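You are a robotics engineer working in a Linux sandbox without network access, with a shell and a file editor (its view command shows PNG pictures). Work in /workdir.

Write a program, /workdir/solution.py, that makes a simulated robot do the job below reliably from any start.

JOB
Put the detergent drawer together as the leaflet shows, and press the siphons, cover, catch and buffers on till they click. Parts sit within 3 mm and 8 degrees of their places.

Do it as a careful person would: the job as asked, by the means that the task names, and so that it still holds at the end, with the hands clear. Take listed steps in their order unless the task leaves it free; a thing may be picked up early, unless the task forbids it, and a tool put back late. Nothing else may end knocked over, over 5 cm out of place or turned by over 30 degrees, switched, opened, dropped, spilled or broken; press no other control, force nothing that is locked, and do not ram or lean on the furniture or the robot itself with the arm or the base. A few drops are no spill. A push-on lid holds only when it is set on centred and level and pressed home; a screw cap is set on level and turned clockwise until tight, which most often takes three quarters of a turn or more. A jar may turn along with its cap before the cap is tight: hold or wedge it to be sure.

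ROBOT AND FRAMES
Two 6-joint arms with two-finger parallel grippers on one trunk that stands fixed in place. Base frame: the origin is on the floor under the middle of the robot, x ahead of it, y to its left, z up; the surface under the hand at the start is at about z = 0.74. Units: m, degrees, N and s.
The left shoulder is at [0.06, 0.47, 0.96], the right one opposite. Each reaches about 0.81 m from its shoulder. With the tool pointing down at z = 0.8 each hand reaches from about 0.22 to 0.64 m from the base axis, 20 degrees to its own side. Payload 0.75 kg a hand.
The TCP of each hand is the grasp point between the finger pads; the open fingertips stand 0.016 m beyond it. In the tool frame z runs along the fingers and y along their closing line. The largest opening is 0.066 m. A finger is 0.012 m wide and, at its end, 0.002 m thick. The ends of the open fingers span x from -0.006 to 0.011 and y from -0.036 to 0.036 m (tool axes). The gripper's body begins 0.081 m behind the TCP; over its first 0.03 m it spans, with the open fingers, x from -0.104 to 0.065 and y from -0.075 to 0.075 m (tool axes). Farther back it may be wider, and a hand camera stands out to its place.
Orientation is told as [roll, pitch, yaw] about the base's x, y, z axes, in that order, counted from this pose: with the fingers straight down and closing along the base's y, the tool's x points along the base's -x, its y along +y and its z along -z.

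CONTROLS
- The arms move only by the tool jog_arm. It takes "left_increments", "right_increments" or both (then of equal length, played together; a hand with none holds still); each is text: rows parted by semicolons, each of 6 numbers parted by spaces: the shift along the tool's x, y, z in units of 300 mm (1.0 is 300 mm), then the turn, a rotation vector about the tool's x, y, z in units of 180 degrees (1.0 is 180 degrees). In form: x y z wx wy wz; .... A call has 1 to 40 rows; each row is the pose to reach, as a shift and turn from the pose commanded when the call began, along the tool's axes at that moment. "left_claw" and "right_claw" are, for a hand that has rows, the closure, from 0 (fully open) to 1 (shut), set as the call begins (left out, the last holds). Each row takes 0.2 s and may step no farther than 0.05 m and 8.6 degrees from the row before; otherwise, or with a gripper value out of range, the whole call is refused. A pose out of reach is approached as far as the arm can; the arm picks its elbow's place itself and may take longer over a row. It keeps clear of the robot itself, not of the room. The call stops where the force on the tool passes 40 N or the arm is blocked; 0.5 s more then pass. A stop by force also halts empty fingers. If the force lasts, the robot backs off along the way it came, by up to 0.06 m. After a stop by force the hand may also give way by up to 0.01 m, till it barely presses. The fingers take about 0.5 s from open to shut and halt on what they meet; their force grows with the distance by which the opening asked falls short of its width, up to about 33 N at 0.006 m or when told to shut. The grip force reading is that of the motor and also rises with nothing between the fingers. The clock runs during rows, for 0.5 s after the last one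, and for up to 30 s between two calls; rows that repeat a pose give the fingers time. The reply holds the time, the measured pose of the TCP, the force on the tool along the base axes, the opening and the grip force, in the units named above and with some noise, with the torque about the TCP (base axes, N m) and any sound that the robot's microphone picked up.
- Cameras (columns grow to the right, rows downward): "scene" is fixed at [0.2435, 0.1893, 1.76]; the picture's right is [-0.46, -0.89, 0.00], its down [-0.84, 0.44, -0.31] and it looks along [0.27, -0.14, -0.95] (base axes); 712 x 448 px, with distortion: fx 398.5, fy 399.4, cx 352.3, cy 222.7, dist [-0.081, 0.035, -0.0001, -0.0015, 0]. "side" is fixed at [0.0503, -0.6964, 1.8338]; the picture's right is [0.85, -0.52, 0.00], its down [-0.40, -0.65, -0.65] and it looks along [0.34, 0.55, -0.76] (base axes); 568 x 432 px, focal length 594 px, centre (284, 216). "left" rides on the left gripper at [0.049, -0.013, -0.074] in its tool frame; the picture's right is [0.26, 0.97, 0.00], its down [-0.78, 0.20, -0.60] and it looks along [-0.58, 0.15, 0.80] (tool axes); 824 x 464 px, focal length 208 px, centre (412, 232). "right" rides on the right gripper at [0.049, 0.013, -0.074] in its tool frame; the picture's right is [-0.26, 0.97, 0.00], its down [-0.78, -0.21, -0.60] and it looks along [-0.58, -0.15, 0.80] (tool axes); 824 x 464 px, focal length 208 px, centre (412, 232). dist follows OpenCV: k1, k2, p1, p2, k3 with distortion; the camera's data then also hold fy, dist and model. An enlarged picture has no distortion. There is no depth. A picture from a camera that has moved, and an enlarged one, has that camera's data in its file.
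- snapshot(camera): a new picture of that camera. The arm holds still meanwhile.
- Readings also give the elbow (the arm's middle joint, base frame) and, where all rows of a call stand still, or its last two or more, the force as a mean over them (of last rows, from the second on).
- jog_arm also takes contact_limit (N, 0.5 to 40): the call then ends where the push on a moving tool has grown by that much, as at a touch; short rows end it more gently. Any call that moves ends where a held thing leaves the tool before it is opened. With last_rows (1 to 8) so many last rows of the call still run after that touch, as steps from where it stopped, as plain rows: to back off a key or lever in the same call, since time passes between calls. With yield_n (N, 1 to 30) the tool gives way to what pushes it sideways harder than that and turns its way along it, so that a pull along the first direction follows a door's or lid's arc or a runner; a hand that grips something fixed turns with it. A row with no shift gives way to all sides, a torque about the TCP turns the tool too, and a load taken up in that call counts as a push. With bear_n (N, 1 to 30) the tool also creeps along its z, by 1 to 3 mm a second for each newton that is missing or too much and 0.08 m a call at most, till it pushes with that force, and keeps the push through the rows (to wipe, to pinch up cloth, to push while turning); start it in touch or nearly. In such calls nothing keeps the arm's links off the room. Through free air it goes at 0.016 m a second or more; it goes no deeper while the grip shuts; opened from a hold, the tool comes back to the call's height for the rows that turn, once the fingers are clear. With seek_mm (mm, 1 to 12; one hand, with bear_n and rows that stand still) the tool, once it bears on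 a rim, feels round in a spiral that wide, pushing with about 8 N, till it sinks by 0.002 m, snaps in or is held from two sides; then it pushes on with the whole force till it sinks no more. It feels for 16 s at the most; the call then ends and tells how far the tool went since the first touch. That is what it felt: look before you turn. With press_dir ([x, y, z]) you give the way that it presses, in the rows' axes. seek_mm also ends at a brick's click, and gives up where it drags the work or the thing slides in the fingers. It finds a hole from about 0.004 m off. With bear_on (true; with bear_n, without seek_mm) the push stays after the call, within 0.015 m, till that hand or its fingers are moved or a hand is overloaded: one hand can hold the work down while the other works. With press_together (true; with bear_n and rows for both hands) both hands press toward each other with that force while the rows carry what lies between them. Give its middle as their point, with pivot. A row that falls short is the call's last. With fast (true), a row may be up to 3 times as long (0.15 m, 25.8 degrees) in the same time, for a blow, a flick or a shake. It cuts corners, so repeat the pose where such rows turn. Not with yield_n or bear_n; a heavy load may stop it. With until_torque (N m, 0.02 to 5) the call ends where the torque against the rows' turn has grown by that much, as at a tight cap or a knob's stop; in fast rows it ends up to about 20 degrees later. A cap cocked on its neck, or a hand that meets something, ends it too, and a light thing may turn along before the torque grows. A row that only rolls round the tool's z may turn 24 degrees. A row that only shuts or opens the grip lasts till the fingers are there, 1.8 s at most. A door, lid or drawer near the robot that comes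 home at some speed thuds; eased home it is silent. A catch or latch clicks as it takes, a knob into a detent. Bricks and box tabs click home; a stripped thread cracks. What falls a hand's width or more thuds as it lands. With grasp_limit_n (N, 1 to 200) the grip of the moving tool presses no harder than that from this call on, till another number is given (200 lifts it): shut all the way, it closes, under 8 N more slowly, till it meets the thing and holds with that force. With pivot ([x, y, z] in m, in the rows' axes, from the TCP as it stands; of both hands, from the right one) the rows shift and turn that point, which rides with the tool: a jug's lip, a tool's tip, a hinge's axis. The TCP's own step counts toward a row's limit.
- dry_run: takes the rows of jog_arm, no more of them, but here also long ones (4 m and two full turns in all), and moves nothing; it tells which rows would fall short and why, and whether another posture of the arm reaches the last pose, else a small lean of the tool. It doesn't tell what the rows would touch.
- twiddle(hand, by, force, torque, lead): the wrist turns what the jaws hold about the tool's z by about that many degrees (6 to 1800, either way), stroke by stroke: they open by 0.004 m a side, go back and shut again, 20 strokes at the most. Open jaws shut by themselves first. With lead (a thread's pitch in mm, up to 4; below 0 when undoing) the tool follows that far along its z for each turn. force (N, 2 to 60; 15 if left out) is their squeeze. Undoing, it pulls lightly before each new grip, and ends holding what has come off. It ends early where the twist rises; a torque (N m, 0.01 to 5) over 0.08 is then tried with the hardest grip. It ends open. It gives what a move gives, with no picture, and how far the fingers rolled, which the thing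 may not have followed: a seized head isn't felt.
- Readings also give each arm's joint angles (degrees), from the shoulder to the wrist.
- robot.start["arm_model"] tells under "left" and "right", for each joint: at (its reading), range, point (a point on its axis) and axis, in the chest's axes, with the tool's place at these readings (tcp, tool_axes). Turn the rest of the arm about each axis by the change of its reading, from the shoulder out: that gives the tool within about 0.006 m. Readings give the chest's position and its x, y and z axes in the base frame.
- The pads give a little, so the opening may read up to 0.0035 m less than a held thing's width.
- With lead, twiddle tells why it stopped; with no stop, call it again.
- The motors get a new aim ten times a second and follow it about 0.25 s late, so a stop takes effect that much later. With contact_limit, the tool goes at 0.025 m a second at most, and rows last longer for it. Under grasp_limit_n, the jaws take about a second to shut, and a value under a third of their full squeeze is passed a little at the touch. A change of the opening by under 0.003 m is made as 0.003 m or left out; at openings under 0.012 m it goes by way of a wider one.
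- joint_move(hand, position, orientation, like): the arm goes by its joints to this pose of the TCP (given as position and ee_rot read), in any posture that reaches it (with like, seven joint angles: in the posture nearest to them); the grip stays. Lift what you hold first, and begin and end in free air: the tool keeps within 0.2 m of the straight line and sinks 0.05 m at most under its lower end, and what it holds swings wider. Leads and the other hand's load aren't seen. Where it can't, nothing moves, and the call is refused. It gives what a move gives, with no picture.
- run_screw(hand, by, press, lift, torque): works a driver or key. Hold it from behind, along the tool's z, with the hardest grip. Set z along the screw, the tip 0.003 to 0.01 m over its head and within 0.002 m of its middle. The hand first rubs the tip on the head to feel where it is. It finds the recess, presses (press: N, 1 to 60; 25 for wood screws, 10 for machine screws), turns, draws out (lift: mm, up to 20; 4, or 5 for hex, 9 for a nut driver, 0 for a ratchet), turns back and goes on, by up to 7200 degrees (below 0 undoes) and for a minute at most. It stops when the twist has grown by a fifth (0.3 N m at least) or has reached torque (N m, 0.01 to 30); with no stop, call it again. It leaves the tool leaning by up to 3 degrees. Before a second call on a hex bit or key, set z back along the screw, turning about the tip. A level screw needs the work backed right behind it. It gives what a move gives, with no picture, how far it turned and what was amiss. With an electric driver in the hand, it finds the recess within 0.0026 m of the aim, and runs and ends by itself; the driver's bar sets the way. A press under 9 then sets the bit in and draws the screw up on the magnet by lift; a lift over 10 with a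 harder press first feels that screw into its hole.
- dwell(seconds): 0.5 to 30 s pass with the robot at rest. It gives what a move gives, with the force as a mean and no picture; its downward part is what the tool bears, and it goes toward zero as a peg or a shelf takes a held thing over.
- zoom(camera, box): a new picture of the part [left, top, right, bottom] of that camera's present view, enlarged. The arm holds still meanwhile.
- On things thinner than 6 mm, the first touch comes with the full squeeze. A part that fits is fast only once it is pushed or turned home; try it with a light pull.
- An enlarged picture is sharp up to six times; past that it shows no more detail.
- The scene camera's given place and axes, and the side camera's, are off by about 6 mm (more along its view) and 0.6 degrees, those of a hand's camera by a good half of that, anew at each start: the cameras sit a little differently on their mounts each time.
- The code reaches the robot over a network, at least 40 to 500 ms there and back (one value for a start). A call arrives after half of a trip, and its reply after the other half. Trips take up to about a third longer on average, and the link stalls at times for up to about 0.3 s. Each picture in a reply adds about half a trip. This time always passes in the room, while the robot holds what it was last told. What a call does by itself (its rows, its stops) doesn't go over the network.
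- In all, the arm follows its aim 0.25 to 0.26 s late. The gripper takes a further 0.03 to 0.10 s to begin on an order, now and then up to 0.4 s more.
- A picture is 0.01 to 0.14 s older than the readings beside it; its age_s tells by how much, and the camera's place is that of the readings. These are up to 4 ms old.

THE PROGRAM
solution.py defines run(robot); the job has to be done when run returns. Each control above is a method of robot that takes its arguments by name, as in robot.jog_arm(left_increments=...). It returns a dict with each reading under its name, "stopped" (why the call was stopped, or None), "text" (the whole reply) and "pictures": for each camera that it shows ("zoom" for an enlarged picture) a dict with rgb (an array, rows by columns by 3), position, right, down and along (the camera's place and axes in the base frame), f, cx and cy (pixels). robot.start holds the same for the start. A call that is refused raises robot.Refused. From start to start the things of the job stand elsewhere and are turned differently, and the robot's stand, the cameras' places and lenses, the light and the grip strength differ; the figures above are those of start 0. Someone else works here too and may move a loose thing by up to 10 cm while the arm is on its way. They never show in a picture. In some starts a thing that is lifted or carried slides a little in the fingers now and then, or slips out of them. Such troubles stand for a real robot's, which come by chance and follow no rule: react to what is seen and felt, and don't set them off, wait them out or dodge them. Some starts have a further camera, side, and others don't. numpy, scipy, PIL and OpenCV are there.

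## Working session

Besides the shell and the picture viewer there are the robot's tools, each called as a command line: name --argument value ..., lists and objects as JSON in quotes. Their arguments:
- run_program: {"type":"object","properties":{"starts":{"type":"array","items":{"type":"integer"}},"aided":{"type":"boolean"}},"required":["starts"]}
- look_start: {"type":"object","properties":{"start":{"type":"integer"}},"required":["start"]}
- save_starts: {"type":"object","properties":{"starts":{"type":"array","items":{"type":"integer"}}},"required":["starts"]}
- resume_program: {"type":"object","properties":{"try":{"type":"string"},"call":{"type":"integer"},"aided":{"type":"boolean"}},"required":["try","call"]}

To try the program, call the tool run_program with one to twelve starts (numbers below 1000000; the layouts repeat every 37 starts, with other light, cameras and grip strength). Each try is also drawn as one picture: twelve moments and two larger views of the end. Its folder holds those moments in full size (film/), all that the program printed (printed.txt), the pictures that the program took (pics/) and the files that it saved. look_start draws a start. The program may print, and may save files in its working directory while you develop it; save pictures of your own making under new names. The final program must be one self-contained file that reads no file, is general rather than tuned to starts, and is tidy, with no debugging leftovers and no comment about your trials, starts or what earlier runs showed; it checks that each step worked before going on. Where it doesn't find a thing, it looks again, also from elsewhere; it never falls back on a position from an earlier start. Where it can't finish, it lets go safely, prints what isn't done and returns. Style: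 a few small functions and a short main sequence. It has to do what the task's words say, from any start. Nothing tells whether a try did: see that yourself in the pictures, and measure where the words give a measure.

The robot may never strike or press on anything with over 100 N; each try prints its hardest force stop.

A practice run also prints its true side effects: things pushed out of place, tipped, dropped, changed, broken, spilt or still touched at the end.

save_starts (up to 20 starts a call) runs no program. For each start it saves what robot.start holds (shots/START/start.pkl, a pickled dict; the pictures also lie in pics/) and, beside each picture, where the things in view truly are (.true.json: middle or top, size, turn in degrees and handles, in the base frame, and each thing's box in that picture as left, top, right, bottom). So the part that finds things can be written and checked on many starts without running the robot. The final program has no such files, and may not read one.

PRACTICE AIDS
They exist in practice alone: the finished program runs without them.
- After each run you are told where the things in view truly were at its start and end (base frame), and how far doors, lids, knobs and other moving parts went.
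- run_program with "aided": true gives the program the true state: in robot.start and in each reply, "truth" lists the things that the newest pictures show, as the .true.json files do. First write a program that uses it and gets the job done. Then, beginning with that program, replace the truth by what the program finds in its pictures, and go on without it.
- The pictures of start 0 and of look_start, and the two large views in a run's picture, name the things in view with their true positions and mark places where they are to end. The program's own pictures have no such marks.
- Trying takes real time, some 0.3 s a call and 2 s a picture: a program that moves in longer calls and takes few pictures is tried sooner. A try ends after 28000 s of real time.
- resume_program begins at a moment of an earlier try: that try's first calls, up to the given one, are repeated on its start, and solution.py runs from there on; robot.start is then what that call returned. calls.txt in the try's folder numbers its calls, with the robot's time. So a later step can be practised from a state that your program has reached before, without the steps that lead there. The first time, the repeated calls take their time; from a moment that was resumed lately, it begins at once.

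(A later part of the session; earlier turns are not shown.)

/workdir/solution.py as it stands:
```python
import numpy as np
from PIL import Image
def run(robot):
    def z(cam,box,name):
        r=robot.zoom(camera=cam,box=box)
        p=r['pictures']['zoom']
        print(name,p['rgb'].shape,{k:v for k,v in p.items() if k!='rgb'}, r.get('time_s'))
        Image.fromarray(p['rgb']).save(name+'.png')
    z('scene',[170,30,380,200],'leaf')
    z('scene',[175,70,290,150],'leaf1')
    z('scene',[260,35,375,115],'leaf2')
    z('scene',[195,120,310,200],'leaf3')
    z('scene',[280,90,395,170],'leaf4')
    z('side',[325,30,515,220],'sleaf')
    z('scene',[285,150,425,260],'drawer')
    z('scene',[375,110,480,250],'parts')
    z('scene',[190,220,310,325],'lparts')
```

```bash
cd /workdir; python3 -c "
import json,pickle,glob,collections
al=collections.defaultdict(list)
for s in list(range(20))+[37,38,74]:
    th={}
    for f in glob.glob(f'shots/{s}/pics/*.true.json'):
        for t in json.load(open(f))['things']:
            th[(t['name'],tuple(t['centre']))]=t
    for k,t in sorted(th.items()): al[t['name']].append((s,t['centre'][0],t['centre'][1],t['yaw'],tuple(t['size'])))
for n,l in al.items():
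    print(n,set(x[4] for x in l))
    print('   ',' '.join(f'{x[0]}:({x[1]:.3f},{x[2]:.3f},{x[3]:.0f})' for x in l))
for s in list(range(20))+[37,38,74]:
    d=pickle.load(open(f'shots/{s}/start.pkl','rb'))
    print(s,list(d['pictures']), d['left_ee_rot'],d['right_ee_rot'],d['pictures']['scene']['position'])
"
```

```text
blue siphon {(0.016, 0.016, 0.04)}
    0:(0.567,-0.186,-105) 1:(0.526,-0.273,-96) 2:(0.595,-0.212,-127) 3:(0.556,-0.182,-110) 4:(0.558,-0.293,-81) 5:(0.595,-0.211,-70) 6:(0.424,-0.265,-71) 7:(0.692,-0.186,-61) 8:(0.531,-0.172,-93) 9:(0.532,-0.175,-103) 10:(0.596,-0.308,-113) 11:(0.540,-0.200,-73) 12:(0.557,-0.186,-76) 13:(0.523,-0.201,-94) 14:(0.613,-0.279,-66) 15:(0.523,-0.205,-98) 16:(0.568,-0.188,-82) 17:(0.533,-0.198,-112) 18:(0.427,-0.169,-94) 19:(0.553,-0.173,-89) 37:(0.567,-0.186,-105) 38:(0.526,-0.273,-96) 74:(0.567,-0.186,-105)
detergent drawer {(0.279, 0.14, 0.06)}
    0:(0.550,0.018,-90) 1:(0.550,-0.082,-90) 2:(0.550,0.018,-90) 3:(0.550,0.018,-90) 4:(0.550,-0.082,-90) 5:(0.550,0.018,-90) 6:(0.550,-0.082,-90) 7:(0.550,-0.082,-90) 8:(0.550,0.018,-90) 9:(0.550,0.018,-90) 10:(0.550,-0.082,-90) 11:(0.550,0.018,-90) 12:(0.550,0.018,-90) 13:(0.550,0.018,-90) 14:(0.550,-0.082,-90) 15:(0.550,0.018,-90) 16:(0.550,0.018,-90) 17:(0.550,0.018,-90) 18:(0.550,0.018,-90) 19:(0.550,0.018,-90) 37:(0.550,0.018,-90) 38:(0.550,-0.082,-90) 74:(0.550,0.018,-90)
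divider holder {(0.09, 0.18, 0.017)}
    0:(0.499,0.289,-88) 1:(0.531,0.166,-87) 2:(0.555,0.253,-89) 3:(0.538,0.277,-98) 4:(0.512,0.165,-78) 5:(0.575,0.261,-96) 6:(0.536,0.173,-76) 7:(0.468,0.172,-93) 9:(0.548,0.268,-93) 10:(0.552,0.158,-91) 11:(0.511,0.265,-91) 12:(0.451,0.279,-88) 13:(0.562,0.269,-85) 14:(0.556,0.172,-83) 15:(0.599,0.246,-92) 16:(0.570,0.262,-87) 17:(0.542,0.266,-81) 18:(0.477,0.261,-84) 19:(0.548,0.263,-93) 37:(0.499,0.289,-88) 38:(0.531,0.166,-87) 74:(0.499,0.289,-88)
drawer front {(0.032, 0.168, 0.06)}
    0:(0.596,0.380,-91) 1:(0.652,0.301,-97) 2:(0.467,0.345,-97) 3:(0.612,0.414,-81) 4:(0.466,0.298,-68) 5:(0.593,0.406,-73) 6:(0.608,0.311,-103) 7:(0.577,0.302,-85) 8:(0.638,0.410,-115) 9:(0.503,0.413,-54) 10:(0.637,0.258,-106) 11:(0.580,0.377,-115) 12:(0.467,0.404,-64) 13:(0.448,0.397,-58) 14:(0.629,0.279,-98) 15:(0.536,0.346,-86) 16:(0.584,0.378,-69) 17:(0.640,0.406,-124) 18:(0.502,0.409,-55) 19:(0.573,0.411,-90) 37:(0.596,0.380,-91) 38:(0.652,0.301,-97) 74:(0.596,0.380,-91)
gate holder {(0.056, 0.09, 0.017)}
    0:(0.694,-0.211,-85) 1:(0.697,-0.276,-110) 2:(0.677,-0.195,-89) 4:(0.703,-0.277,-57) 6:(0.700,-0.314,-97) 7:(0.644,-0.288,-81) 9:(0.670,-0.213,-88) 11:(0.636,-0.209,-99) 15:(0.647,-0.193,-88) 16:(0.648,-0.208,-111) 18:(0.675,-0.192,-93) 38:(0.697,-0.276,-110) 74:(0.694,-0.211,-85)
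liquid gate {(0.044, 0.004, 0.062)}
    0:(0.670,-0.213,-85) 1:(0.675,-0.268,-110) 2:(0.653,-0.196,-89) 3:(0.641,-0.191,-94) 4:(0.683,-0.290,-57) 5:(0.648,-0.202,-92) 6:(0.676,-0.310,-97) 7:(0.620,-0.292,-81) 8:(0.621,-0.220,-90) 9:(0.646,-0.214,-88) 10:(0.677,-0.305,-107) 11:(0.612,-0.205,-99) 12:(0.636,-0.210,-100) 13:(0.623,-0.219,-94) 14:(0.693,-0.309,-83) 15:(0.623,-0.194,-88) 16:(0.626,-0.200,-111) 17:(0.662,-0.208,-73) 18:(0.651,-0.191,-93) 19:(0.622,-0.214,-79) 37:(0.670,-0.213,-85) 38:(0.675,-0.268,-110) 74:(0.670,-0.213,-85)
long divider {(0.223, 0.009, 0.046)}
    0:(0.498,0.311,2) 0:(0.500,0.263,2) 1:(0.529,0.188,3) 1:(0.532,0.140,3) 2:(0.555,0.275,1) 2:(0.556,0.227,1) 3:(0.535,0.251,-8) 3:(0.541,0.298,-8) 4:(0.507,0.186,12) 4:(0.517,0.139,12) 5:(0.573,0.234,-6) 5:(0.578,0.282,-6) 6:(0.530,0.194,14) 6:(0.542,0.147,14) 7:(0.467,0.146,-3) 7:(0.470,0.194,-3) 8:(0.574,0.302,2) 8:(0.576,0.254,2) 9:(0.547,0.241,-3) 9:(0.549,0.289,-3) 10:(0.551,0.132,-1) 10:(0.552,0.180,-1) 11:(0.511,0.238,-1) 11:(0.512,0.286,-1) 12:(0.450,0.300,2) 12:(0.452,0.252,2) 13:(0.560,0.290,5) 13:(0.564,0.242,5) 14:(0.553,0.193,7) 14:(0.559,0.145,7) 15:(0.598,0.219,-2) 15:(0.600,0.267,-2) 16:(0.569,0.284,3) 16:(0.572,0.236,3) 17:(0.539,0.287,9) 17:(0.546,0.239,9) 18:(0.474,0.283,6) 18:(0.479,0.235,6) 19:(0.547,0.236,-3) 19:(0.550,0.284,-3) 37:(0.498,0.311,2) 37:(0.500,0.263,2) 38:(0.529,0.188,3) 38:(0.532,0.140,3) 74:(0.498,0.311,2) 74:(0.500,0.263,2)
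pink siphon {(0.016, 0.016, 0.04)}
    0:(0.530,-0.186,-81) 1:(0.532,-0.314,-59) 2:(0.525,-0.192,-112) 3:(0.593,-0.233,-76) 4:(0.445,-0.360,-113) 5:(0.598,-0.173,-87) 6:(0.561,-0.368,-89) 7:(0.522,-0.346,-91) 8:(0.544,-0.261,-65) 9:(0.436,-0.172,-117) 10:(0.556,-0.305,-102) 11:(0.524,-0.267,-123) 12:(0.569,-0.251,-83) 13:(0.562,-0.275,-84) 14:(0.418,-0.215,-112) 15:(0.515,-0.279,-82) 16:(0.517,-0.247,-65) 17:(0.577,-0.240,-93) 18:(0.597,-0.195,-102) 19:(0.550,-0.208,-111) 37:(0.530,-0.186,-81) 38:(0.532,-0.314,-59) 74:(0.530,-0.186,-81)
powder sieve {(0.058, 0.043, 0.062)}
    0:(0.634,-0.297,-103) 1:(0.750,-0.383,-96) 2:(0.646,-0.324,-78) 3:(0.641,-0.336,-112) 4:(0.685,-0.394,-56) 5:(0.640,-0.307,-98) 6:(0.717,-0.405,-85) 7:(0.628,-0.381,-100) 8:(0.627,-0.329,-102) 9:(0.754,-0.299,-76) 10:(0.695,-0.413,-104) 11:(0.646,-0.337,-96) 12:(0.695,-0.308,-114) 13:(0.659,-0.315,-56) 14:(0.695,-0.423,-73) 15:(0.667,-0.277,-121) 16:(0.636,-0.339,-118) 17:(0.696,-0.309,-116) 18:(0.625,-0.322,-88) 19:(0.677,-0.330,-77) 37:(0.634,-0.297,-103) 38:(0.750,-0.383,-96) 74:(0.634,-0.297,-103)
prewash baffle {(0.044, 0.004, 0.062)}
    0:(0.718,-0.208,-85) 1:(0.720,-0.285,-110) 2:(0.701,-0.194,-89) 3:(0.689,-0.195,-94) 4:(0.723,-0.264,-57) 5:(0.695,-0.203,-92) 6:(0.724,-0.317,-97) 7:(0.667,-0.284,-81) 8:(0.669,-0.220,-90) 9:(0.694,-0.212,-88) 10:(0.723,-0.319,-107) 11:(0.660,-0.212,-99) 12:(0.683,-0.218,-100) 13:(0.670,-0.223,-94) 14:(0.741,-0.303,-83) 15:(0.671,-0.192,-88) 16:(0.670,-0.217,-111) 17:(0.708,-0.194,-73) 18:(0.699,-0.193,-93) 19:(0.669,-0.205,-79) 37:(0.718,-0.209,-85) 38:(0.720,-0.284,-110) 74:(0.718,-0.209,-85)
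release catch {(0.02, 0.028, 0.017)}
    0:(0.423,-0.254,-89) 1:(0.478,-0.402,-88) 2:(0.412,-0.226,-76) 3:(0.484,-0.319,-68) 4:(0.430,-0.407,-101) 5:(0.356,-0.167,-105) 6:(0.458,-0.396,-76) 7:(0.372,-0.257,-80) 8:(0.393,-0.304,-70) 9:(0.464,-0.331,-53) 10:(0.380,-0.346,-114) 11:(0.416,-0.164,-71) 12:(0.495,-0.340,-67) 13:(0.382,-0.272,-121) 14:(0.487,-0.426,-112) 15:(0.379,-0.166,-96) 16:(0.355,-0.260,-127) 17:(0.406,-0.224,-127) 18:(0.395,-0.291,-78) 19:(0.397,-0.172,-77) 37:(0.423,-0.254,-89) 38:(0.478,-0.402,-88) 74:(0.423,-0.254,-89)
rubber buffer {(0.018, 0.018, 0.016)}
    0:(0.416,-0.087,-101) 0:(0.483,-0.246,-79) 1:(0.389,-0.316,-121) 1:(0.399,-0.246,-63) 2:(0.414,-0.118,-58) 2:(0.448,-0.182,-110) 3:(0.458,-0.273,-128) 3:(0.462,-0.192,-105) 4:(0.386,-0.262,-120) 4:(0.532,-0.339,-112) 5:(0.465,-0.266,-62) 5:(0.546,-0.180,-125) 6:(0.508,-0.323,-76) 6:(0.574,-0.312,-60) 7:(0.416,-0.286,-54) 7:(0.484,-0.277,-82) 8:(0.377,-0.166,-75) 8:(0.417,-0.223,-92) 9:(0.398,-0.163,-101) 9:(0.566,-0.228,-76) 10:(0.393,-0.213,-86) 10:(0.414,-0.289,-65) 11:(0.348,-0.130,-110) 11:(0.447,-0.269,-101) 12:(0.380,-0.185,-118) 12:(0.416,-0.049,-60) 13:(0.403,-0.142,-66) 13:(0.441,-0.220,-93) 14:(0.427,-0.278,-65) 14:(0.474,-0.295,-118) 15:(0.380,-0.224,-113) 15:(0.423,-0.194,-78) 16:(0.348,-0.202,-117) 16:(0.366,-0.071,-91) 17:(0.375,-0.083,-81) 17:(0.523,-0.245,-95) 18:(0.357,-0.115,-65) 18:(0.501,-0.187,-71) 19:(0.385,-0.109,-122) 19:(0.450,-0.178,-88) 37:(0.416,-0.087,-101) 37:(0.483,-0.246,-79) 38:(0.389,-0.316,-121) 38:(0.399,-0.246,-63) 74:(0.416,-0.087,-101) 74:(0.483,-0.246,-79)
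softener cover {(0.076, 0.044, 0.018)}
    0:(0.551,-0.310,-112) 1:(0.571,-0.405,-76) 2:(0.542,-0.328,-96) 3:(0.557,-0.312,-84) 4:(0.605,-0.353,-89) 5:(0.545,-0.325,-103) 6:(0.629,-0.414,-73) 7:(0.543,-0.412,-103) 8:(0.545,-0.342,-90) 9:(0.655,-0.332,-69) 10:(0.621,-0.434,-82) 11:(0.570,-0.350,-106) 12:(0.587,-0.331,-110) 13:(0.587,-0.350,-92) 14:(0.582,-0.449,-82) 15:(0.570,-0.310,-97) 16:(0.564,-0.323,-88) 17:(0.577,-0.334,-94) 18:(0.541,-0.340,-102) 19:(0.417,-0.272,-83) 37:(0.551,-0.310,-112) 38:(0.571,-0.405,-76) 74:(0.551,-0.310,-112)
leaflet {(0.42, 0.193, 0.265)}
    16:(0.819,0.068,-91)
0 ['scene', 'right', 'left', 'side'] [0.6, 0.6, -0.1] [-0.5, 0.8, 0.2] [0.2435 0.1893 1.76  ]
1 ['scene', 'right', 'left', 'side'] [0.8, 0.5, -0.3] [-0.5, 0.6, 0.2] [ 0.5492 -0.2995  1.8255]
2 ['scene', 'right', 'left', 'side'] [0.6, 0.5, -0.3] [-0.6, 0.6, 0.2] [0.3312 0.2325 1.7645]
3 ['scene', 'right', 'left', 'side'] [0.7, 0.5, -0.2] [-0.6, 0.5, 0.2] [0.1346 0.1675 1.7712]
4 ['scene', 'right', 'left', 'side'] [0.8, 0.6, -0.3] [-0.4, 0.6, 0.2] [0.2824 0.2543 1.8061]
5 ['scene', 'right', 'left', 'side'] [0.8, 0.5, -0.2] [-0.6, 0.6, 0.1] [0.1753 0.0298 1.7433]
6 ['scene', 'right', 'left', 'side'] [0.7, 0.6, -0.3] [-0.5, 0.7, 0.1] [ 0.5316 -0.1603  1.8507]
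7 ['scene', 'right', 'left', 'side'] [0.9, 0.4, -0.2] [-0.4, 0.8, 0.2] [0.2858 0.0557 1.7779]
8 ['scene', 'right', 'left', 'side'] [0.8, 0.4, -0.3] [1.3, 1.1, -0.2] [ 0.1091 -0.2925  1.9358]
9 ['scene', 'right', 'left', 'side'] [0.7, 0.6, -0.2] [-0.5, 0.7, 0.2] [0.187  0.0735 1.7884]
10 ['scene', 'right', 'left', 'side'] [0.7, 0.5, -0.3] [-0.4, 0.6, 0.1] [-0.0694 -0.0285  2.0888]
11 ['scene', 'right', 'left', 'side'] [0.8, 0.5, -0.2] [-0.5, 0.7, 0.2] [0.2468 0.123  1.8275]
12 ['scene', 'right', 'left', 'side'] [0.6, 0.8, -0.2] [1.1, 1.1, -0.2] [ 0.2655 -0.0648  1.9716]
13 ['scene', 'right', 'left', 'side'] [0.6, 0.8, -0.2] [1.3, 1.1, -0.1] [0.2024 0.1022 1.9505]
14 ['scene', 'right', 'left', 'side'] [0.8, 0.6, -0.2] [-0.5, 0.7, 0.1] [0.7016 0.0032 1.7934]
15 ['scene', 'right', 'left', 'side'] [0.7, 0.5, -0.3] [-0.7, 0.5, 0.2] [0.2374 0.1666 1.7493]
16 ['scene', 'right', 'left', 'side'] [0.7, 0.6, -0.3] [-0.5, 0.8, 0.2] [0.2822 0.1084 1.8457]
17 ['scene', 'right', 'left', 'side'] [0.7, 0.6, -0.2] [-0.6, 0.5, 0.3] [0.2839 0.0987 1.863 ]
18 ['scene', 'right', 'left', 'side'] [0.8, 0.6, -0.2] [-0.4, 0.7, 0.3] [0.1782 0.1654 1.7887]
19 ['scene', 'right', 'left', 'side'] [0.6, 0.6, -0.3] [-0.6, 0.5, 0.2] [ 0.296  -0.0287  1.8254]
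37 ['scene', 'right', 'left', 'side'] [0.6, 0.6, -0.2] [-0.7, 0.5, 0.2] [ 0.2751 -0.0843  1.7775]
38 ['scene', 'right', 'left', 'side'] [0.9, 0.5, -0.3] [-0.3, 0.8, 0.0] [ 0.1486 -0.0093  1.8051]
74 ['scene', 'right', 'left', 'side'] [0.6, 0.6, -0.2] [-0.6, 0.7, 0.2] [0.3213 0.1876 1.7765]
```

View /workdir/v/m1.png

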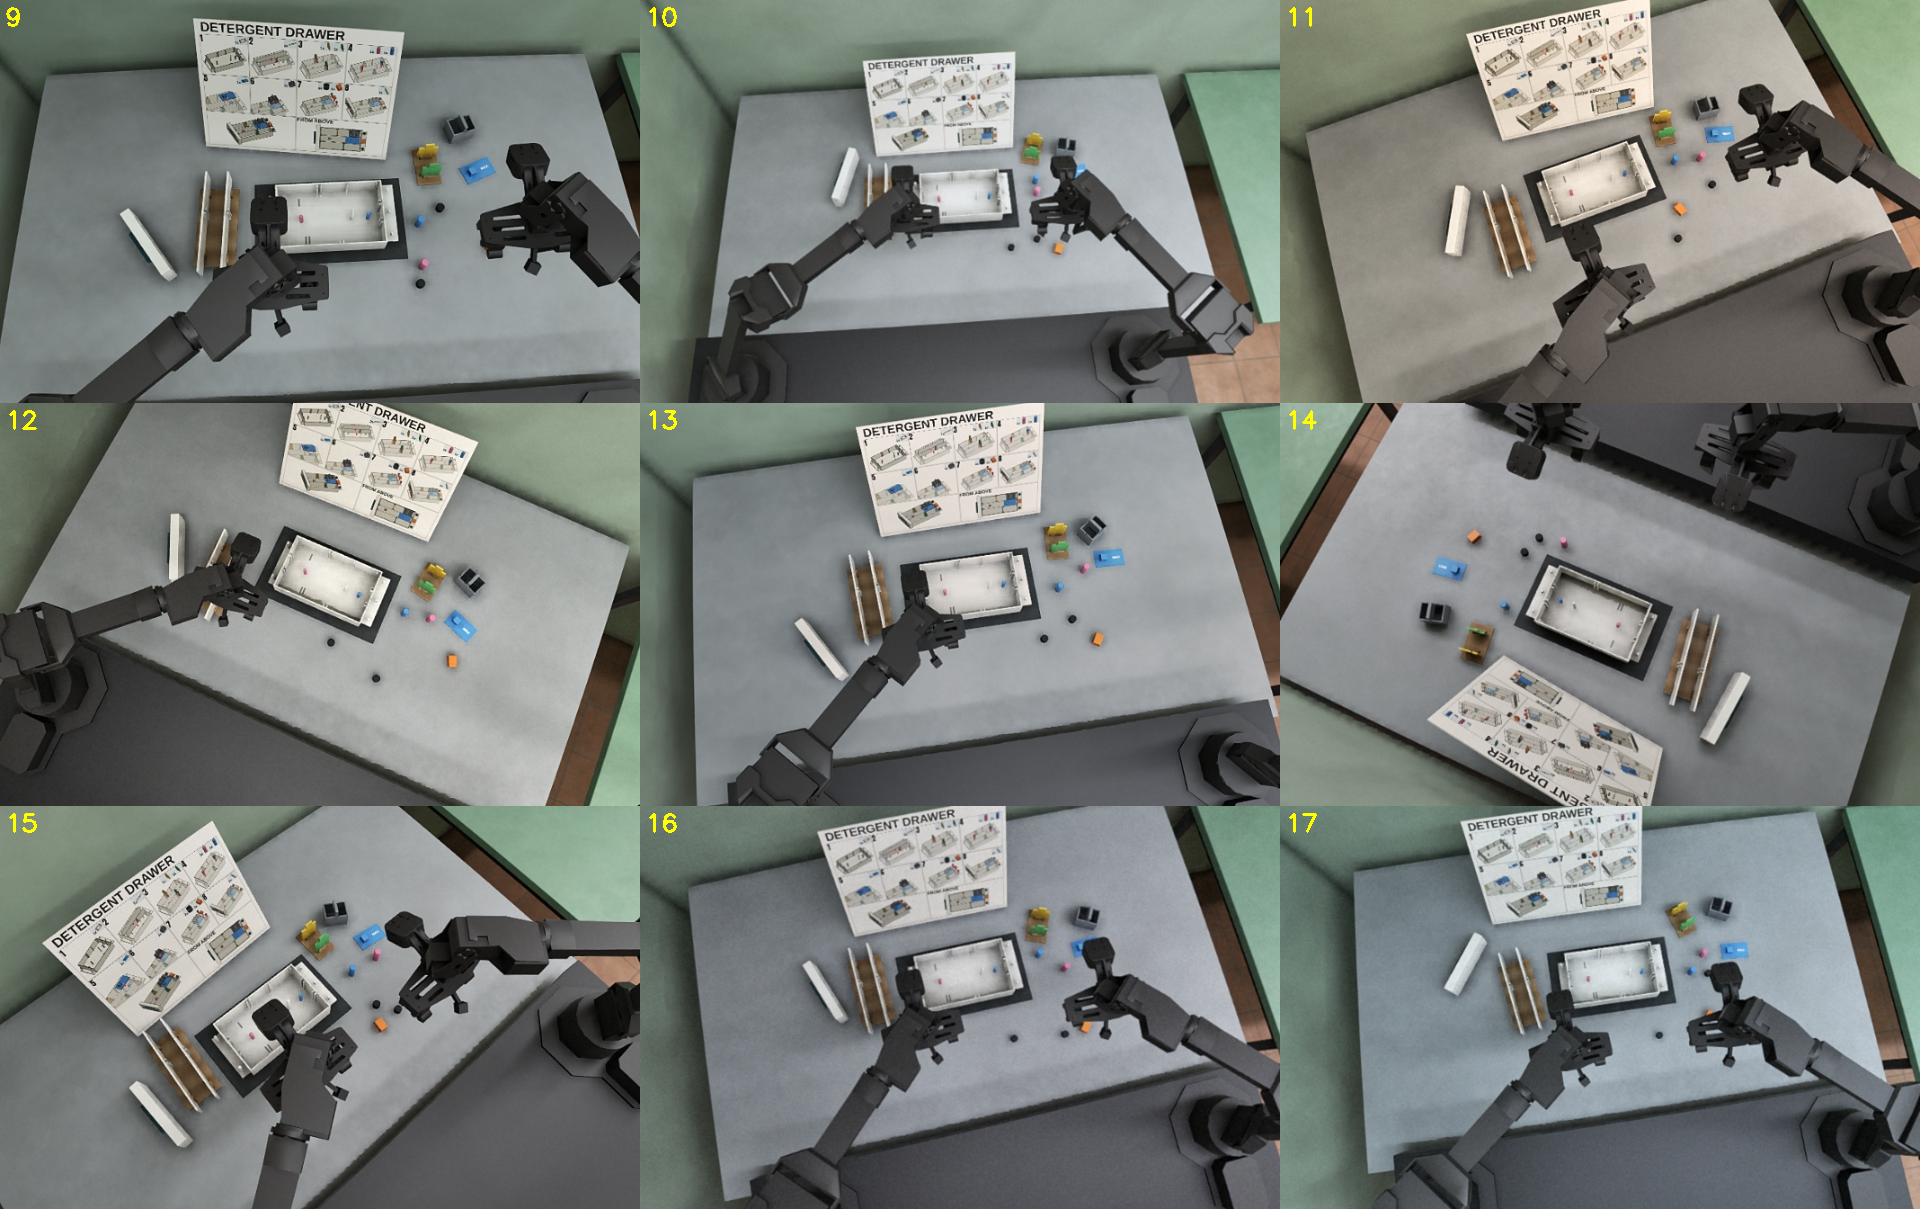

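```bash
cd /workdir; mkdir -p dev; cat > dev/base0.py <<'E'
import numpy as np, pickle, time
from PIL import Image
from scipy.spatial.transform import Rotation as Rot
R0=np.diag([-1.,1.,-1.])
def rpy(r,p,y): return Rot.from_euler('xyz',[r,p,y],degrees=True).as_matrix()@R0
def torpy(R): return Rot.from_matrix(R@R0).as_euler('xyz',degrees=True)
class Arm:
    def __init__(s,robot,side):
        s.robot=robot; s.side=side; s.last=robot.start
        s.p=np.array(robot.start[side+'_position']); s.R=rpy(*robot.start[side+'_ee_rot'])
    def meas(s): return np.array(s.last[s.side+'_position']), rpy(*s.last[s.side+'_ee_rot'])
    def rows(s,p,R,step=0.04,ang=7,hold=0):
        d=s.R.T@(p-s.p); w=Rot.from_matrix(s.R.T@R).as_rotvec(degrees=True)
        n=max(1,int(np.ceil(max(np.linalg.norm(d)/step,np.linalg.norm(w)/ang))))
        rows=[np.r_[d/0.3,w/180]*k/n for k in range(1,n+1)]
        rows+= [rows[-1]]*hold
        return ';'.join(' '.join('%.6f'%x for x in r) for r in rows)
    def go(s,p,R=None,claw=None,step=0.04,hold=0,**kw):
        p=np.array(p,float); R=s.R if R is None else R
        a={s.side+'_increments':s.rows(p,R,step,hold=hold)}
        if claw is not None: a[s.side+'_claw']=claw
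        s.last=s.robot.jog_arm(**a,**kw)
        s.p,s.R=p,R
        return s.last
def zoom(robot,cam,box,name=None):
    p=robot.zoom(camera=cam,box=[int(round(b)) for b in box])['pictures']['zoom']
    if name: Image.fromarray(p['rgb']).save(name+'.png')
    return p
def proj(c,P):
    d=np.atleast_2d(P)-c['position']; z=d@c['along']; x=d@c['right']/z; y=d@c['down']/z
    if 'dist' in c:
        k1,k2,p1,p2,k3=c['dist']; r2=x*x+y*y; k=1+k1*r2+k2*r2*r2+k3*r2**3
        x,y=x*k+2*p1*x*y+p2*(r2+2*x*x), y*k+p1*(r2+2*y*y)+2*p2*x*y
    return np.c_[c['cx']+c['f']*x,c['cy']+c.get('fy',c['f'])*y]
E
cat dev/base0.py > solution.py; cat >> solution.py <<'E'
def run(robot):
    L=Arm(robot,'left'); R=Arm(robot,'right')
    print(robot.start['truth'])
    r=L.go([0.3,0.42,1.05],rpy(0,0,0)); print(r['text']); print(list(r), list(r['pictures']))
    r=R.go([0.3,-0.5,1.05],rpy(0,0,0)); print(r['text'])
    sc=robot.snapshot(camera='scene')
    print(list(sc)); print(sc['text'])
    k=0
    for y in (5,45,85):
        for x in (280,400):
            zoom(robot,'scene',[x,y,x+119,y+75],f'leaf{k}'); k+=1
E
```

```text
(no output)
```

run_program --starts '[5]' --aided true

```text
start 5: the program ran to its end; ended at 6 s after 9 calls; force stops 0; side effects: none; picture: runs/004_start5/film.png
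truly, at the start (base frame, m): long divider middle [0.578, 0.282, 0.768], turned -6.0 degrees; long divider middle [0.573, 0.234, 0.768], turned -6.0 degrees; liquid gate middle [0.648, -0.202, 0.776], turned -92.0 degrees; prewash baffle middle [0.695, -0.203, 0.776], turned -92.0 degrees; powder sieve middle [0.64, -0.307, 0.771], turned -98.0 degrees; drawer front middle [0.593, 0.406, 0.77], turned -73.0 degrees; blue siphon middle [0.595, -0.211, 0.76], turned -70.0 degrees; pink siphon middle [0.598, -0.173, 0.76], turned -87.0 degrees; softener cover middle [0.545, -0.325, 0.749], turned -103.0 degrees; rubber buffer middle [0.546, -0.18, 0.748], turned -125.0 degrees; rubber buffer middle [0.465, -0.266, 0.748], turned -62.0 degrees; release catch middle [0.356, -0.167, 0.749], turned -105.0 degrees; detergent drawer middle [0.55, 0.018, 0.773], turned -90.0 degrees; divider holder middle [0.575, 0.261, 0.748], turned -96.0 degrees
truly, at the end (base frame, m): long divider middle [0.578, 0.282, 0.768], turned -6.0 degrees; long divider middle [0.573, 0.234, 0.768], turned -6.0 degrees; liquid gate middle [0.648, -0.202, 0.776], turned -92.0 degrees; prewash baffle middle [0.695, -0.203, 0.776], turned -92.0 degrees; powder sieve middle [0.64, -0.307, 0.771], turned -98.0 degrees; drawer front middle [0.593, 0.406, 0.77], turned -73.0 degrees; blue siphon middle [0.595, -0.211, 0.76], turned -70.0 degrees; pink siphon middle [0.598, -0.173, 0.76], turned -87.0 degrees; softener cover middle [0.545, -0.325, 0.749], turned -103.0 degrees; rubber buffer middle [0.546, -0.18, 0.748], turned -125.0 degrees; rubber buffer middle [0.465, -0.266, 0.748], turned -62.0 degrees; release catch middle [0.356, -0.167, 0.749], turned -105.0 degrees; divider holder middle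 [0.575, 0.261, 0.748], turned -96.0 degrees
, 0.748], 'size': [0.018, 0.018, 0.016], 'yaw': -62.0, 'tilt': 0, 'foot_top_z': [0.74, 0.756]}, {'name': 'release catch', 'centre': [0.356, -0.167, 0.749], 'size': [0.02, 0.028, 0.017], 'yaw': -105.0, 'tilt': 0, 'foot_top_z': [0.74, 0.757]}, {'name': 'detergent drawer', 'centre': [0.55, 0.018, 0.773], 'size': [0.279, 0.14, 0.06], 'yaw': -90.0, 'tilt': 0, 'foot_top_z': [0.743, 0.803]}, {'name': 'divider holder', 'centre': [0.575, 0.261, 0.748], 'size': [0.09, 0.18, 0.017], 'yaw': -96.0, 'tilt': 0, 'foot_top_z': [0.74, 0.757]}]
time_s: 2.4
left_position: [0.3011, 0.4197, 1.049]
left_ee_rot: [-0.5, 0.1, 0.0]
left_force: [7.5, -2.0, 2.4]
left_ft_torque: [0.07, -0.27, -0.01]
left_gripper_width: 0.0661
left_grip_force: 0.0
left_joint angles: [11.4, -21.3, 0.0, 113.6, 0.5, 87.7, 11.3]
left_elbow: [0.0081, 0.4808, 1.2608]
right_position: [0.3477, -0.232, 1.0808]
right_ee_rot: [-0.6, 0.6, 0.1]
right_force: [2.5, 1.3, 2.5]
right_ft_torque: [-0.05, 0.22, 0.01]
right_gripper_width: 0.0661
right_grip_force: 0.0
right_joint angles: [39.6, 3.4, 0.0, 81.9, -0.1, 95.6, 39.5]
right_elbow: [0.12, -0.421, 1.256]
left joints allow a turn about the tool's z of: [180.0, -160.0]
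chest position: [0.0, 0.0001, 0.9599]
chest axes: [[1.0, 0.0, 0.0], [0.0, 1.0, 0.0], [0.0, 0.0, 1.0]]
['stopped', 'text', 'time_s', 'left_position', 'left_ee_rot', 'left_force', 'left_ft_torque', 'left_gripper_width', 'left_grip_force', 'left_joint angles', 'left_elbow', 'right_position', 'right_ee_rot', 'right_force', 'right_ft_torque', 'right_gripper_width', 'right_grip_force', 'right_joint angles', 'right_elbow', "left joints allow a turn about the tool's z of", 'chest position', 'chest axes', 'truth', 'pictures'] []
time_s: 4.5
left_position: [0.3, 0.4196, 1.0489]
left_ee_rot: [-0.7, 0.1, 0.0]
left_force: [7.3, -2.1, 3.7]
left_ft_torque: [0.12, 0.18, 0.02]
left_gripper_width: 0.0661
left_grip_force: 0.0
left_joint angles: [11.3, -21.5, 0.0, 113.8, 0.7, 87.7, 11.2]
left_elbow: [0.0069, 0.4809, 1.261]
right_position: [0.3019, -0.4984, 1.0503]
right_ee_rot: [0.5, 0.1, 0.0]
right_force: [7.7, -1.5, 4.6]
right_ft_torque: [-0.08, 0.28, 0.0]
right_gripper_width: 0.0661
right_grip_force: 0.0
right_joint angles: [-7.1, -21.7, 0.0, 113.7, 0.5, 88.2, -7.2]
right_elbow: [0.005, -0.4632, 1.261]
right joints allow a turn about the tool's z of: [180.0, -160.0]
chest position: [0.0, 0.0001, 0.9599]
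chest axes: [[1.0, 0.0, 0.0], [0.0, 1.0, 0.0], [0.0, 0.0, 1.0]]
['stopped', 'text', 'taken', 'truth', 'pictures']
taken
```

```bash
cd /workdir; python3 -c "
import cv2,numpy as np
ims=[cv2.imread(f'runs/004_start5/leaf{k}.png') for k in range(6)]
cv2.imwrite('v/leaf.png',np.vstack([np.hstack(ims[i*2:i*2+2]) for i in range(3)]))
"; cat runs/004_start5/calls.txt
```

```text
1 2.4 s jog_arm
2 4.5 s jog_arm
3 4.5 s snapshot
4 4.6 s zoom
5 4.9 s zoom
6 5.1 s zoom
7 5.4 s zoom
8 5.7 s zoom
9 6.0 s zoom
```

View /workdir/v/leaf.png

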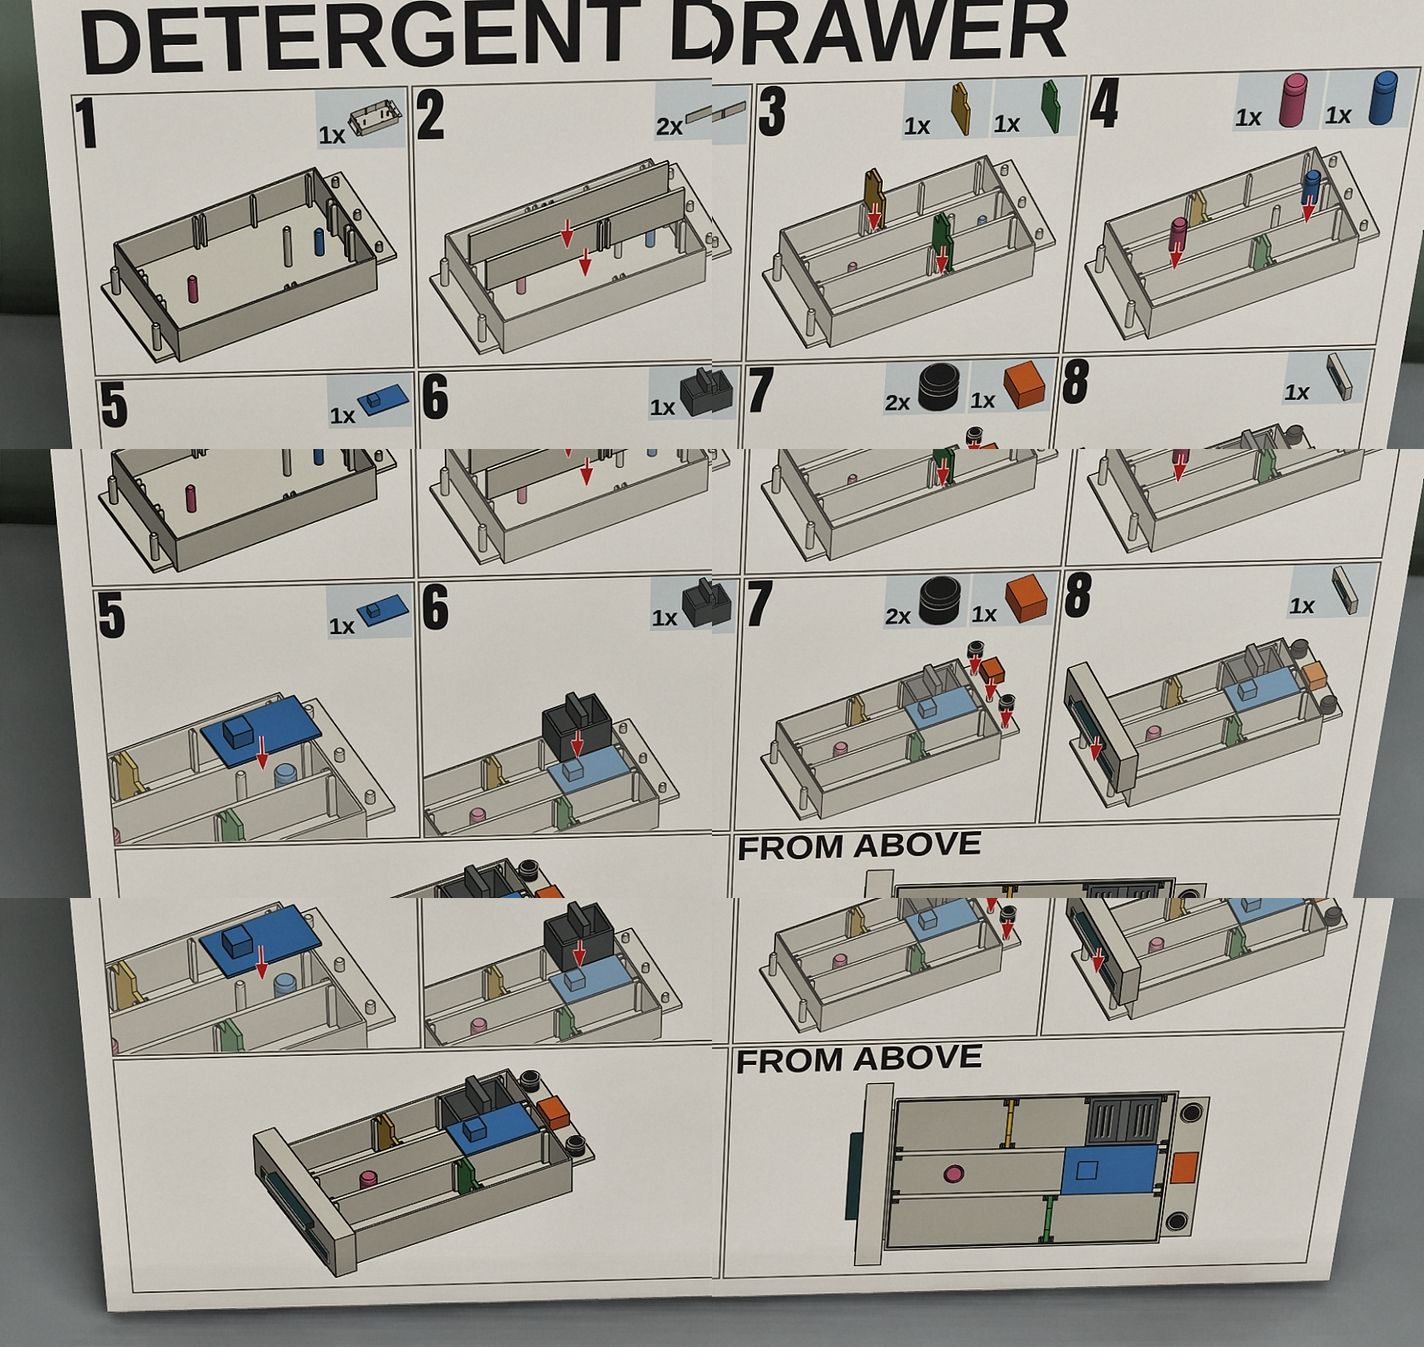

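```bash
cd /workdir; cat dev/base0.py > solution.py; cat >> solution.py <<'E'
def run(robot):
    L=Arm(robot,'left'); R=Arm(robot,'right')
    r=L.go([0.25,0.55,1.05],rpy(0,0,0))
    r=R.go([0.22,-0.55,1.05],rpy(0,0,0))
    sc=robot.snapshot(camera='scene'); th=sc['truth']
    out={}
    for cam in ('scene','side'):
        c=robot.snapshot(camera=cam)['pictures'][cam]
        out[cam]=c
        H,W=c['rgb'].shape[:2]
        for i,t in enumerate(th):
            P=np.array(t['centre']); a=np.radians(t['yaw']); ex=np.array([np.cos(a),np.sin(a),0]); ey=np.array([-np.sin(a),np.cos(a),0])
            if t['name']=='detergent drawer': Ps=[P-0.09*ex,P,P+0.09*ex]
            elif t['name']=='divider holder': Ps=[P-0.06*ey,P+0.06*ey]
            elif t['name'] in('long divider','gate holder','prewash baffle','leaflet'): Ps=[]
            else: Ps=[P]
            for j,Q in enumerate(Ps):
                u,v=proj(c,Q)[0]
                n=f"{cam}_{t['name'].replace(' ','_')}_{i}_{j}"
                try: out[n]=zoom(robot,cam,[u-W/12,v-H/12,u+W/12,v+H/12],n)
                except robot.Refused as e: print(n,e)
    out['truth']=th
    pickle.dump(out,open('out.pkl','wb'))
E
```

```text
(no output)
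```

run_program --starts '[5,14]' --aided true

```text
start 5: the program ran to its end; ended at 10 s after 23 calls; force stops 0; side effects: none; picture: runs/005_start5/film.png
truly, at the start (base frame, m): long divider middle [0.578, 0.282, 0.768], turned -6.0 degrees; long divider middle [0.573, 0.234, 0.768], turned -6.0 degrees; liquid gate middle [0.648, -0.202, 0.776], turned -92.0 degrees; prewash baffle middle [0.695, -0.203, 0.776], turned -92.0 degrees; powder sieve middle [0.64, -0.307, 0.771], turned -98.0 degrees; drawer front middle [0.593, 0.406, 0.77], turned -73.0 degrees; blue siphon middle [0.595, -0.211, 0.76], turned -70.0 degrees; pink siphon middle [0.598, -0.173, 0.76], turned -87.0 degrees; softener cover middle [0.545, -0.325, 0.749], turned -103.0 degrees; rubber buffer middle [0.546, -0.18, 0.748], turned -125.0 degrees; rubber buffer middle [0.465, -0.266, 0.748], turned -62.0 degrees; release catch middle [0.356, -0.167, 0.749], turned -105.0 degrees; detergent drawer middle [0.55, 0.018, 0.773], turned -90.0 degrees; divider holder middle [0.575, 0.261, 0.748], turned -96.0 degrees
truly, at the end (base frame, m): long divider middle [0.578, 0.282, 0.768], turned -6.0 degrees; long divider middle [0.573, 0.234, 0.768], turned -6.0 degrees; liquid gate middle [0.648, -0.202, 0.776], turned -92.0 degrees; prewash baffle middle [0.695, -0.203, 0.776], turned -92.0 degrees; powder sieve middle [0.64, -0.307, 0.771], turned -98.0 degrees; drawer front middle [0.593, 0.406, 0.77], turned -73.0 degrees; blue siphon middle [0.595, -0.211, 0.76], turned -70.0 degrees; pink siphon middle [0.598, -0.173, 0.76], turned -87.0 degrees; softener cover middle [0.545, -0.325, 0.749], turned -103.0 degrees; rubber buffer middle [0.546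, -0.18, 0.748], turned -125.0 degrees; rubber buffer middle [0.465, -0.266, 0.748], turned -62.0 degrees; release catch middle [0.356, -0.167, 0.749], turned -105.0 degrees

start 14: the program ran to its end; ended at 11 s after 23 calls; force stops 0; side effects: none; picture: runs/005_start14/film.png
truly, at the start (base frame, m): long divider middle [0.553, 0.193, 0.768], turned 7.0 degrees; long divider middle [0.559, 0.145, 0.768], turned 7.0 degrees; liquid gate middle [0.693, -0.309, 0.776], turned -83.0 degrees; prewash baffle middle [0.741, -0.303, 0.776], turned -83.0 degrees; powder sieve middle [0.695, -0.423, 0.771], turned -73.0 degrees; drawer front middle [0.629, 0.279, 0.77], turned -98.0 degrees; blue siphon middle [0.613, -0.279, 0.76], turned -66.0 degrees; pink siphon middle [0.418, -0.215, 0.76], turned -112.0 degrees; softener cover middle [0.582, -0.449, 0.749], turned -82.0 degrees; rubber buffer middle [0.474, -0.295, 0.748], turned -118.0 degrees; rubber buffer middle [0.427, -0.278, 0.748], turned -65.0 degrees; release catch middle [0.487, -0.426, 0.749], turned -112.0 degrees; detergent drawer middle [0.55, -0.082, 0.773], turned -90.0 degrees; divider holder middle [0.556, 0.172, 0.748], turned -83.0 degrees
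truly, at the end (base frame, m): long divider middle [0.553, 0.193, 0.768], turned 7.0 degrees; long divider middle [0.559, 0.145, 0.768], turned 7.0 degrees; liquid gate middle [0.693, -0.309, 0.776], turned -83.0 degrees; prewash baffle middle [0.741, -0.303, 0.776], turned -83.0 degrees; powder sieve middle [0.695, -0.423, 0.771], turned -73.0 degrees; drawer front middle [0.629, 0.279, 0.77], turned -98.0 degrees; blue siphon middle [0.613, -0.279, 0.76], turned -66.0 degrees; pink siphon middle [0.418, -0.215, 0.76], turned -112.0 degrees; softener cover middle [0.582, -0.449, 0.749], turned -82.0 degrees; rubber buffer middle [0.474, -0.295, 0.748], turned -118.0 degrees; rubber buffer middle [0.427, -0.278, 0.748], turned -65.0 degrees; release catch middle [0.487, -0.426, 0.749], turned -112.0 degrees
```

```bash
cd /workdir; ls runs/005_start5/ runs/005_start14; cat > dev/mont.py <<'E'
import cv2,numpy as np,sys
def mont(files,out,cols=2,size=None):
    ims=[cv2.imread(f) if isinstance(f,str) else f for f in files]
    if size: ims=[cv2.resize(i,(size,int(i.shape[0]*size/i.shape[1])),interpolation=cv2.INTER_AREA) for i in ims]
    H=max(i.shape[0] for i in ims); W=max(i.shape[1] for i in ims)
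    rows=(len(ims)+cols-1)//cols
    M=np.zeros((rows*H,cols*W,3),np.uint8)
    for k,i in enumerate(ims):
        M[k//cols*H:k//cols*H+i.shape[0],k%cols*W:k%cols*W+i.shape[1]]=i
    cv2.imwrite(out,M)
if __name__=='__main__':
    a=sys.argv[1:]
    mont(a[3:],a[0],int(a[1]),int(a[2]) or None)
E
python3 dev/mont.py v/a.png 2 0 runs/005_start5/scene_det*_0.png runs/005_start5/scene_det*_2.png runs/005_start14/scene_det*_0.png runs/005_start14/scene_det*_2.png runs/005_start14/scene_div*.png
python3 dev/mont.py v/b.png 3 600 runs/005_start5/scene_{pow,drawer,liq,soft,rel,blue}*.png runs/005_start14/scene_{pow,drawer,liq}*.png
```

```text
runs/005_start14:
calls.txt
film
film.png
out.pkl
pics
printed.txt
scene_blue_siphon_6_0.png
scene_drawer_front_5_0.png
scene_liquid_gate_2_0.png
scene_pink_siphon_7_0.png
scene_powder_sieve_4_0.png
scene_release_catch_11_0.png
scene_rubber_buffer_10_0.png
scene_rubber_buffer_9_0.png
scene_softener_cover_8_0.png
side_blue_siphon_6_0.png
side_drawer_front_5_0.png
side_liquid_gate_2_0.png
side_pink_siphon_7_0.png
side_powder_sieve_4_0.png
side_release_catch_11_0.png
side_rubber_buffer_10_0.png
side_rubber_buffer_9_0.png
side_softener_cover_8_0.png
solution.py

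runs/005_start5/:
calls.txt
film
film.png
out.pkl
pics
printed.txt
scene_blue_siphon_6_0.png
scene_drawer_front_5_0.png
scene_liquid_gate_2_0.png
scene_pink_siphon_7_0.png
scene_powder_sieve_4_0.png
scene_release_catch_11_0.png
scene_rubber_buffer_10_0.png
scene_rubber_buffer_9_0.png
scene_softener_cover_8_0.png
side_blue_siphon_6_0.png
side_drawer_front_5_0.png
side_liquid_gate_2_0.png
side_pink_siphon_7_0.png
side_powder_sieve_4_0.png
side_release_catch_11_0.png
side_rubber_buffer_10_0.png
side_rubber_buffer_9_0.png
side_softener_cover_8_0.png
solution.py[ WARN:0@0.010] global loadsave.cpp:275 findDecoder imread_('runs/005_start5/scene_det*_0.png'): can't open/read file: check file path/integrity
[ WARN:0@0.010] global loadsave.cpp:275 findDecoder imread_('runs/005_start5/scene_det*_2.png'): can't open/read file: check file path/integrity
[ WARN:0@0.010] global loadsave.cpp:275 findDecoder imread_('runs/005_start14/scene_det*_0.png'): can't open/read file: check file path/integrity
[ WARN:0@0.010] global loadsave.cpp:275 findDecoder imread_('runs/005_start14/scene_det*_2.png'): can't open/read file: check file path/integrity
[ WARN:0@0.010] global loadsave.cpp:275 findDecoder imread_('runs/005_start14/scene_div*.png'): can't open/read file: check file path/integrity
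Traceback (most recent call last):
  File "/workdir/dev/mont.py", line 13, in <module>
    mont(a[3:],a[0],int(a[1]),int(a[2]) or None)
    ~~~~^^^^^^^^^^^^^^^^^^^^^^^^^^^^^^^^^^^^^^^^
  File "/workdir/dev/mont.py", line 5, in mont
    H=max(i.shape[0] for i in ims); W=max(i.shape[1] for i in ims)
  File "/workdir/dev/mont.py", line 5, in <genexpr>
    H=max(i.shape[0] for i in ims); W=max(i.shape[1] for i in ims)
          ^^^^^^^
AttributeError: 'NoneType' object has no attribute 'shape'
```

View /workdir/v/a.png

```text
The path /workdir/v/a.png does not exist. Please provide a valid path.
```

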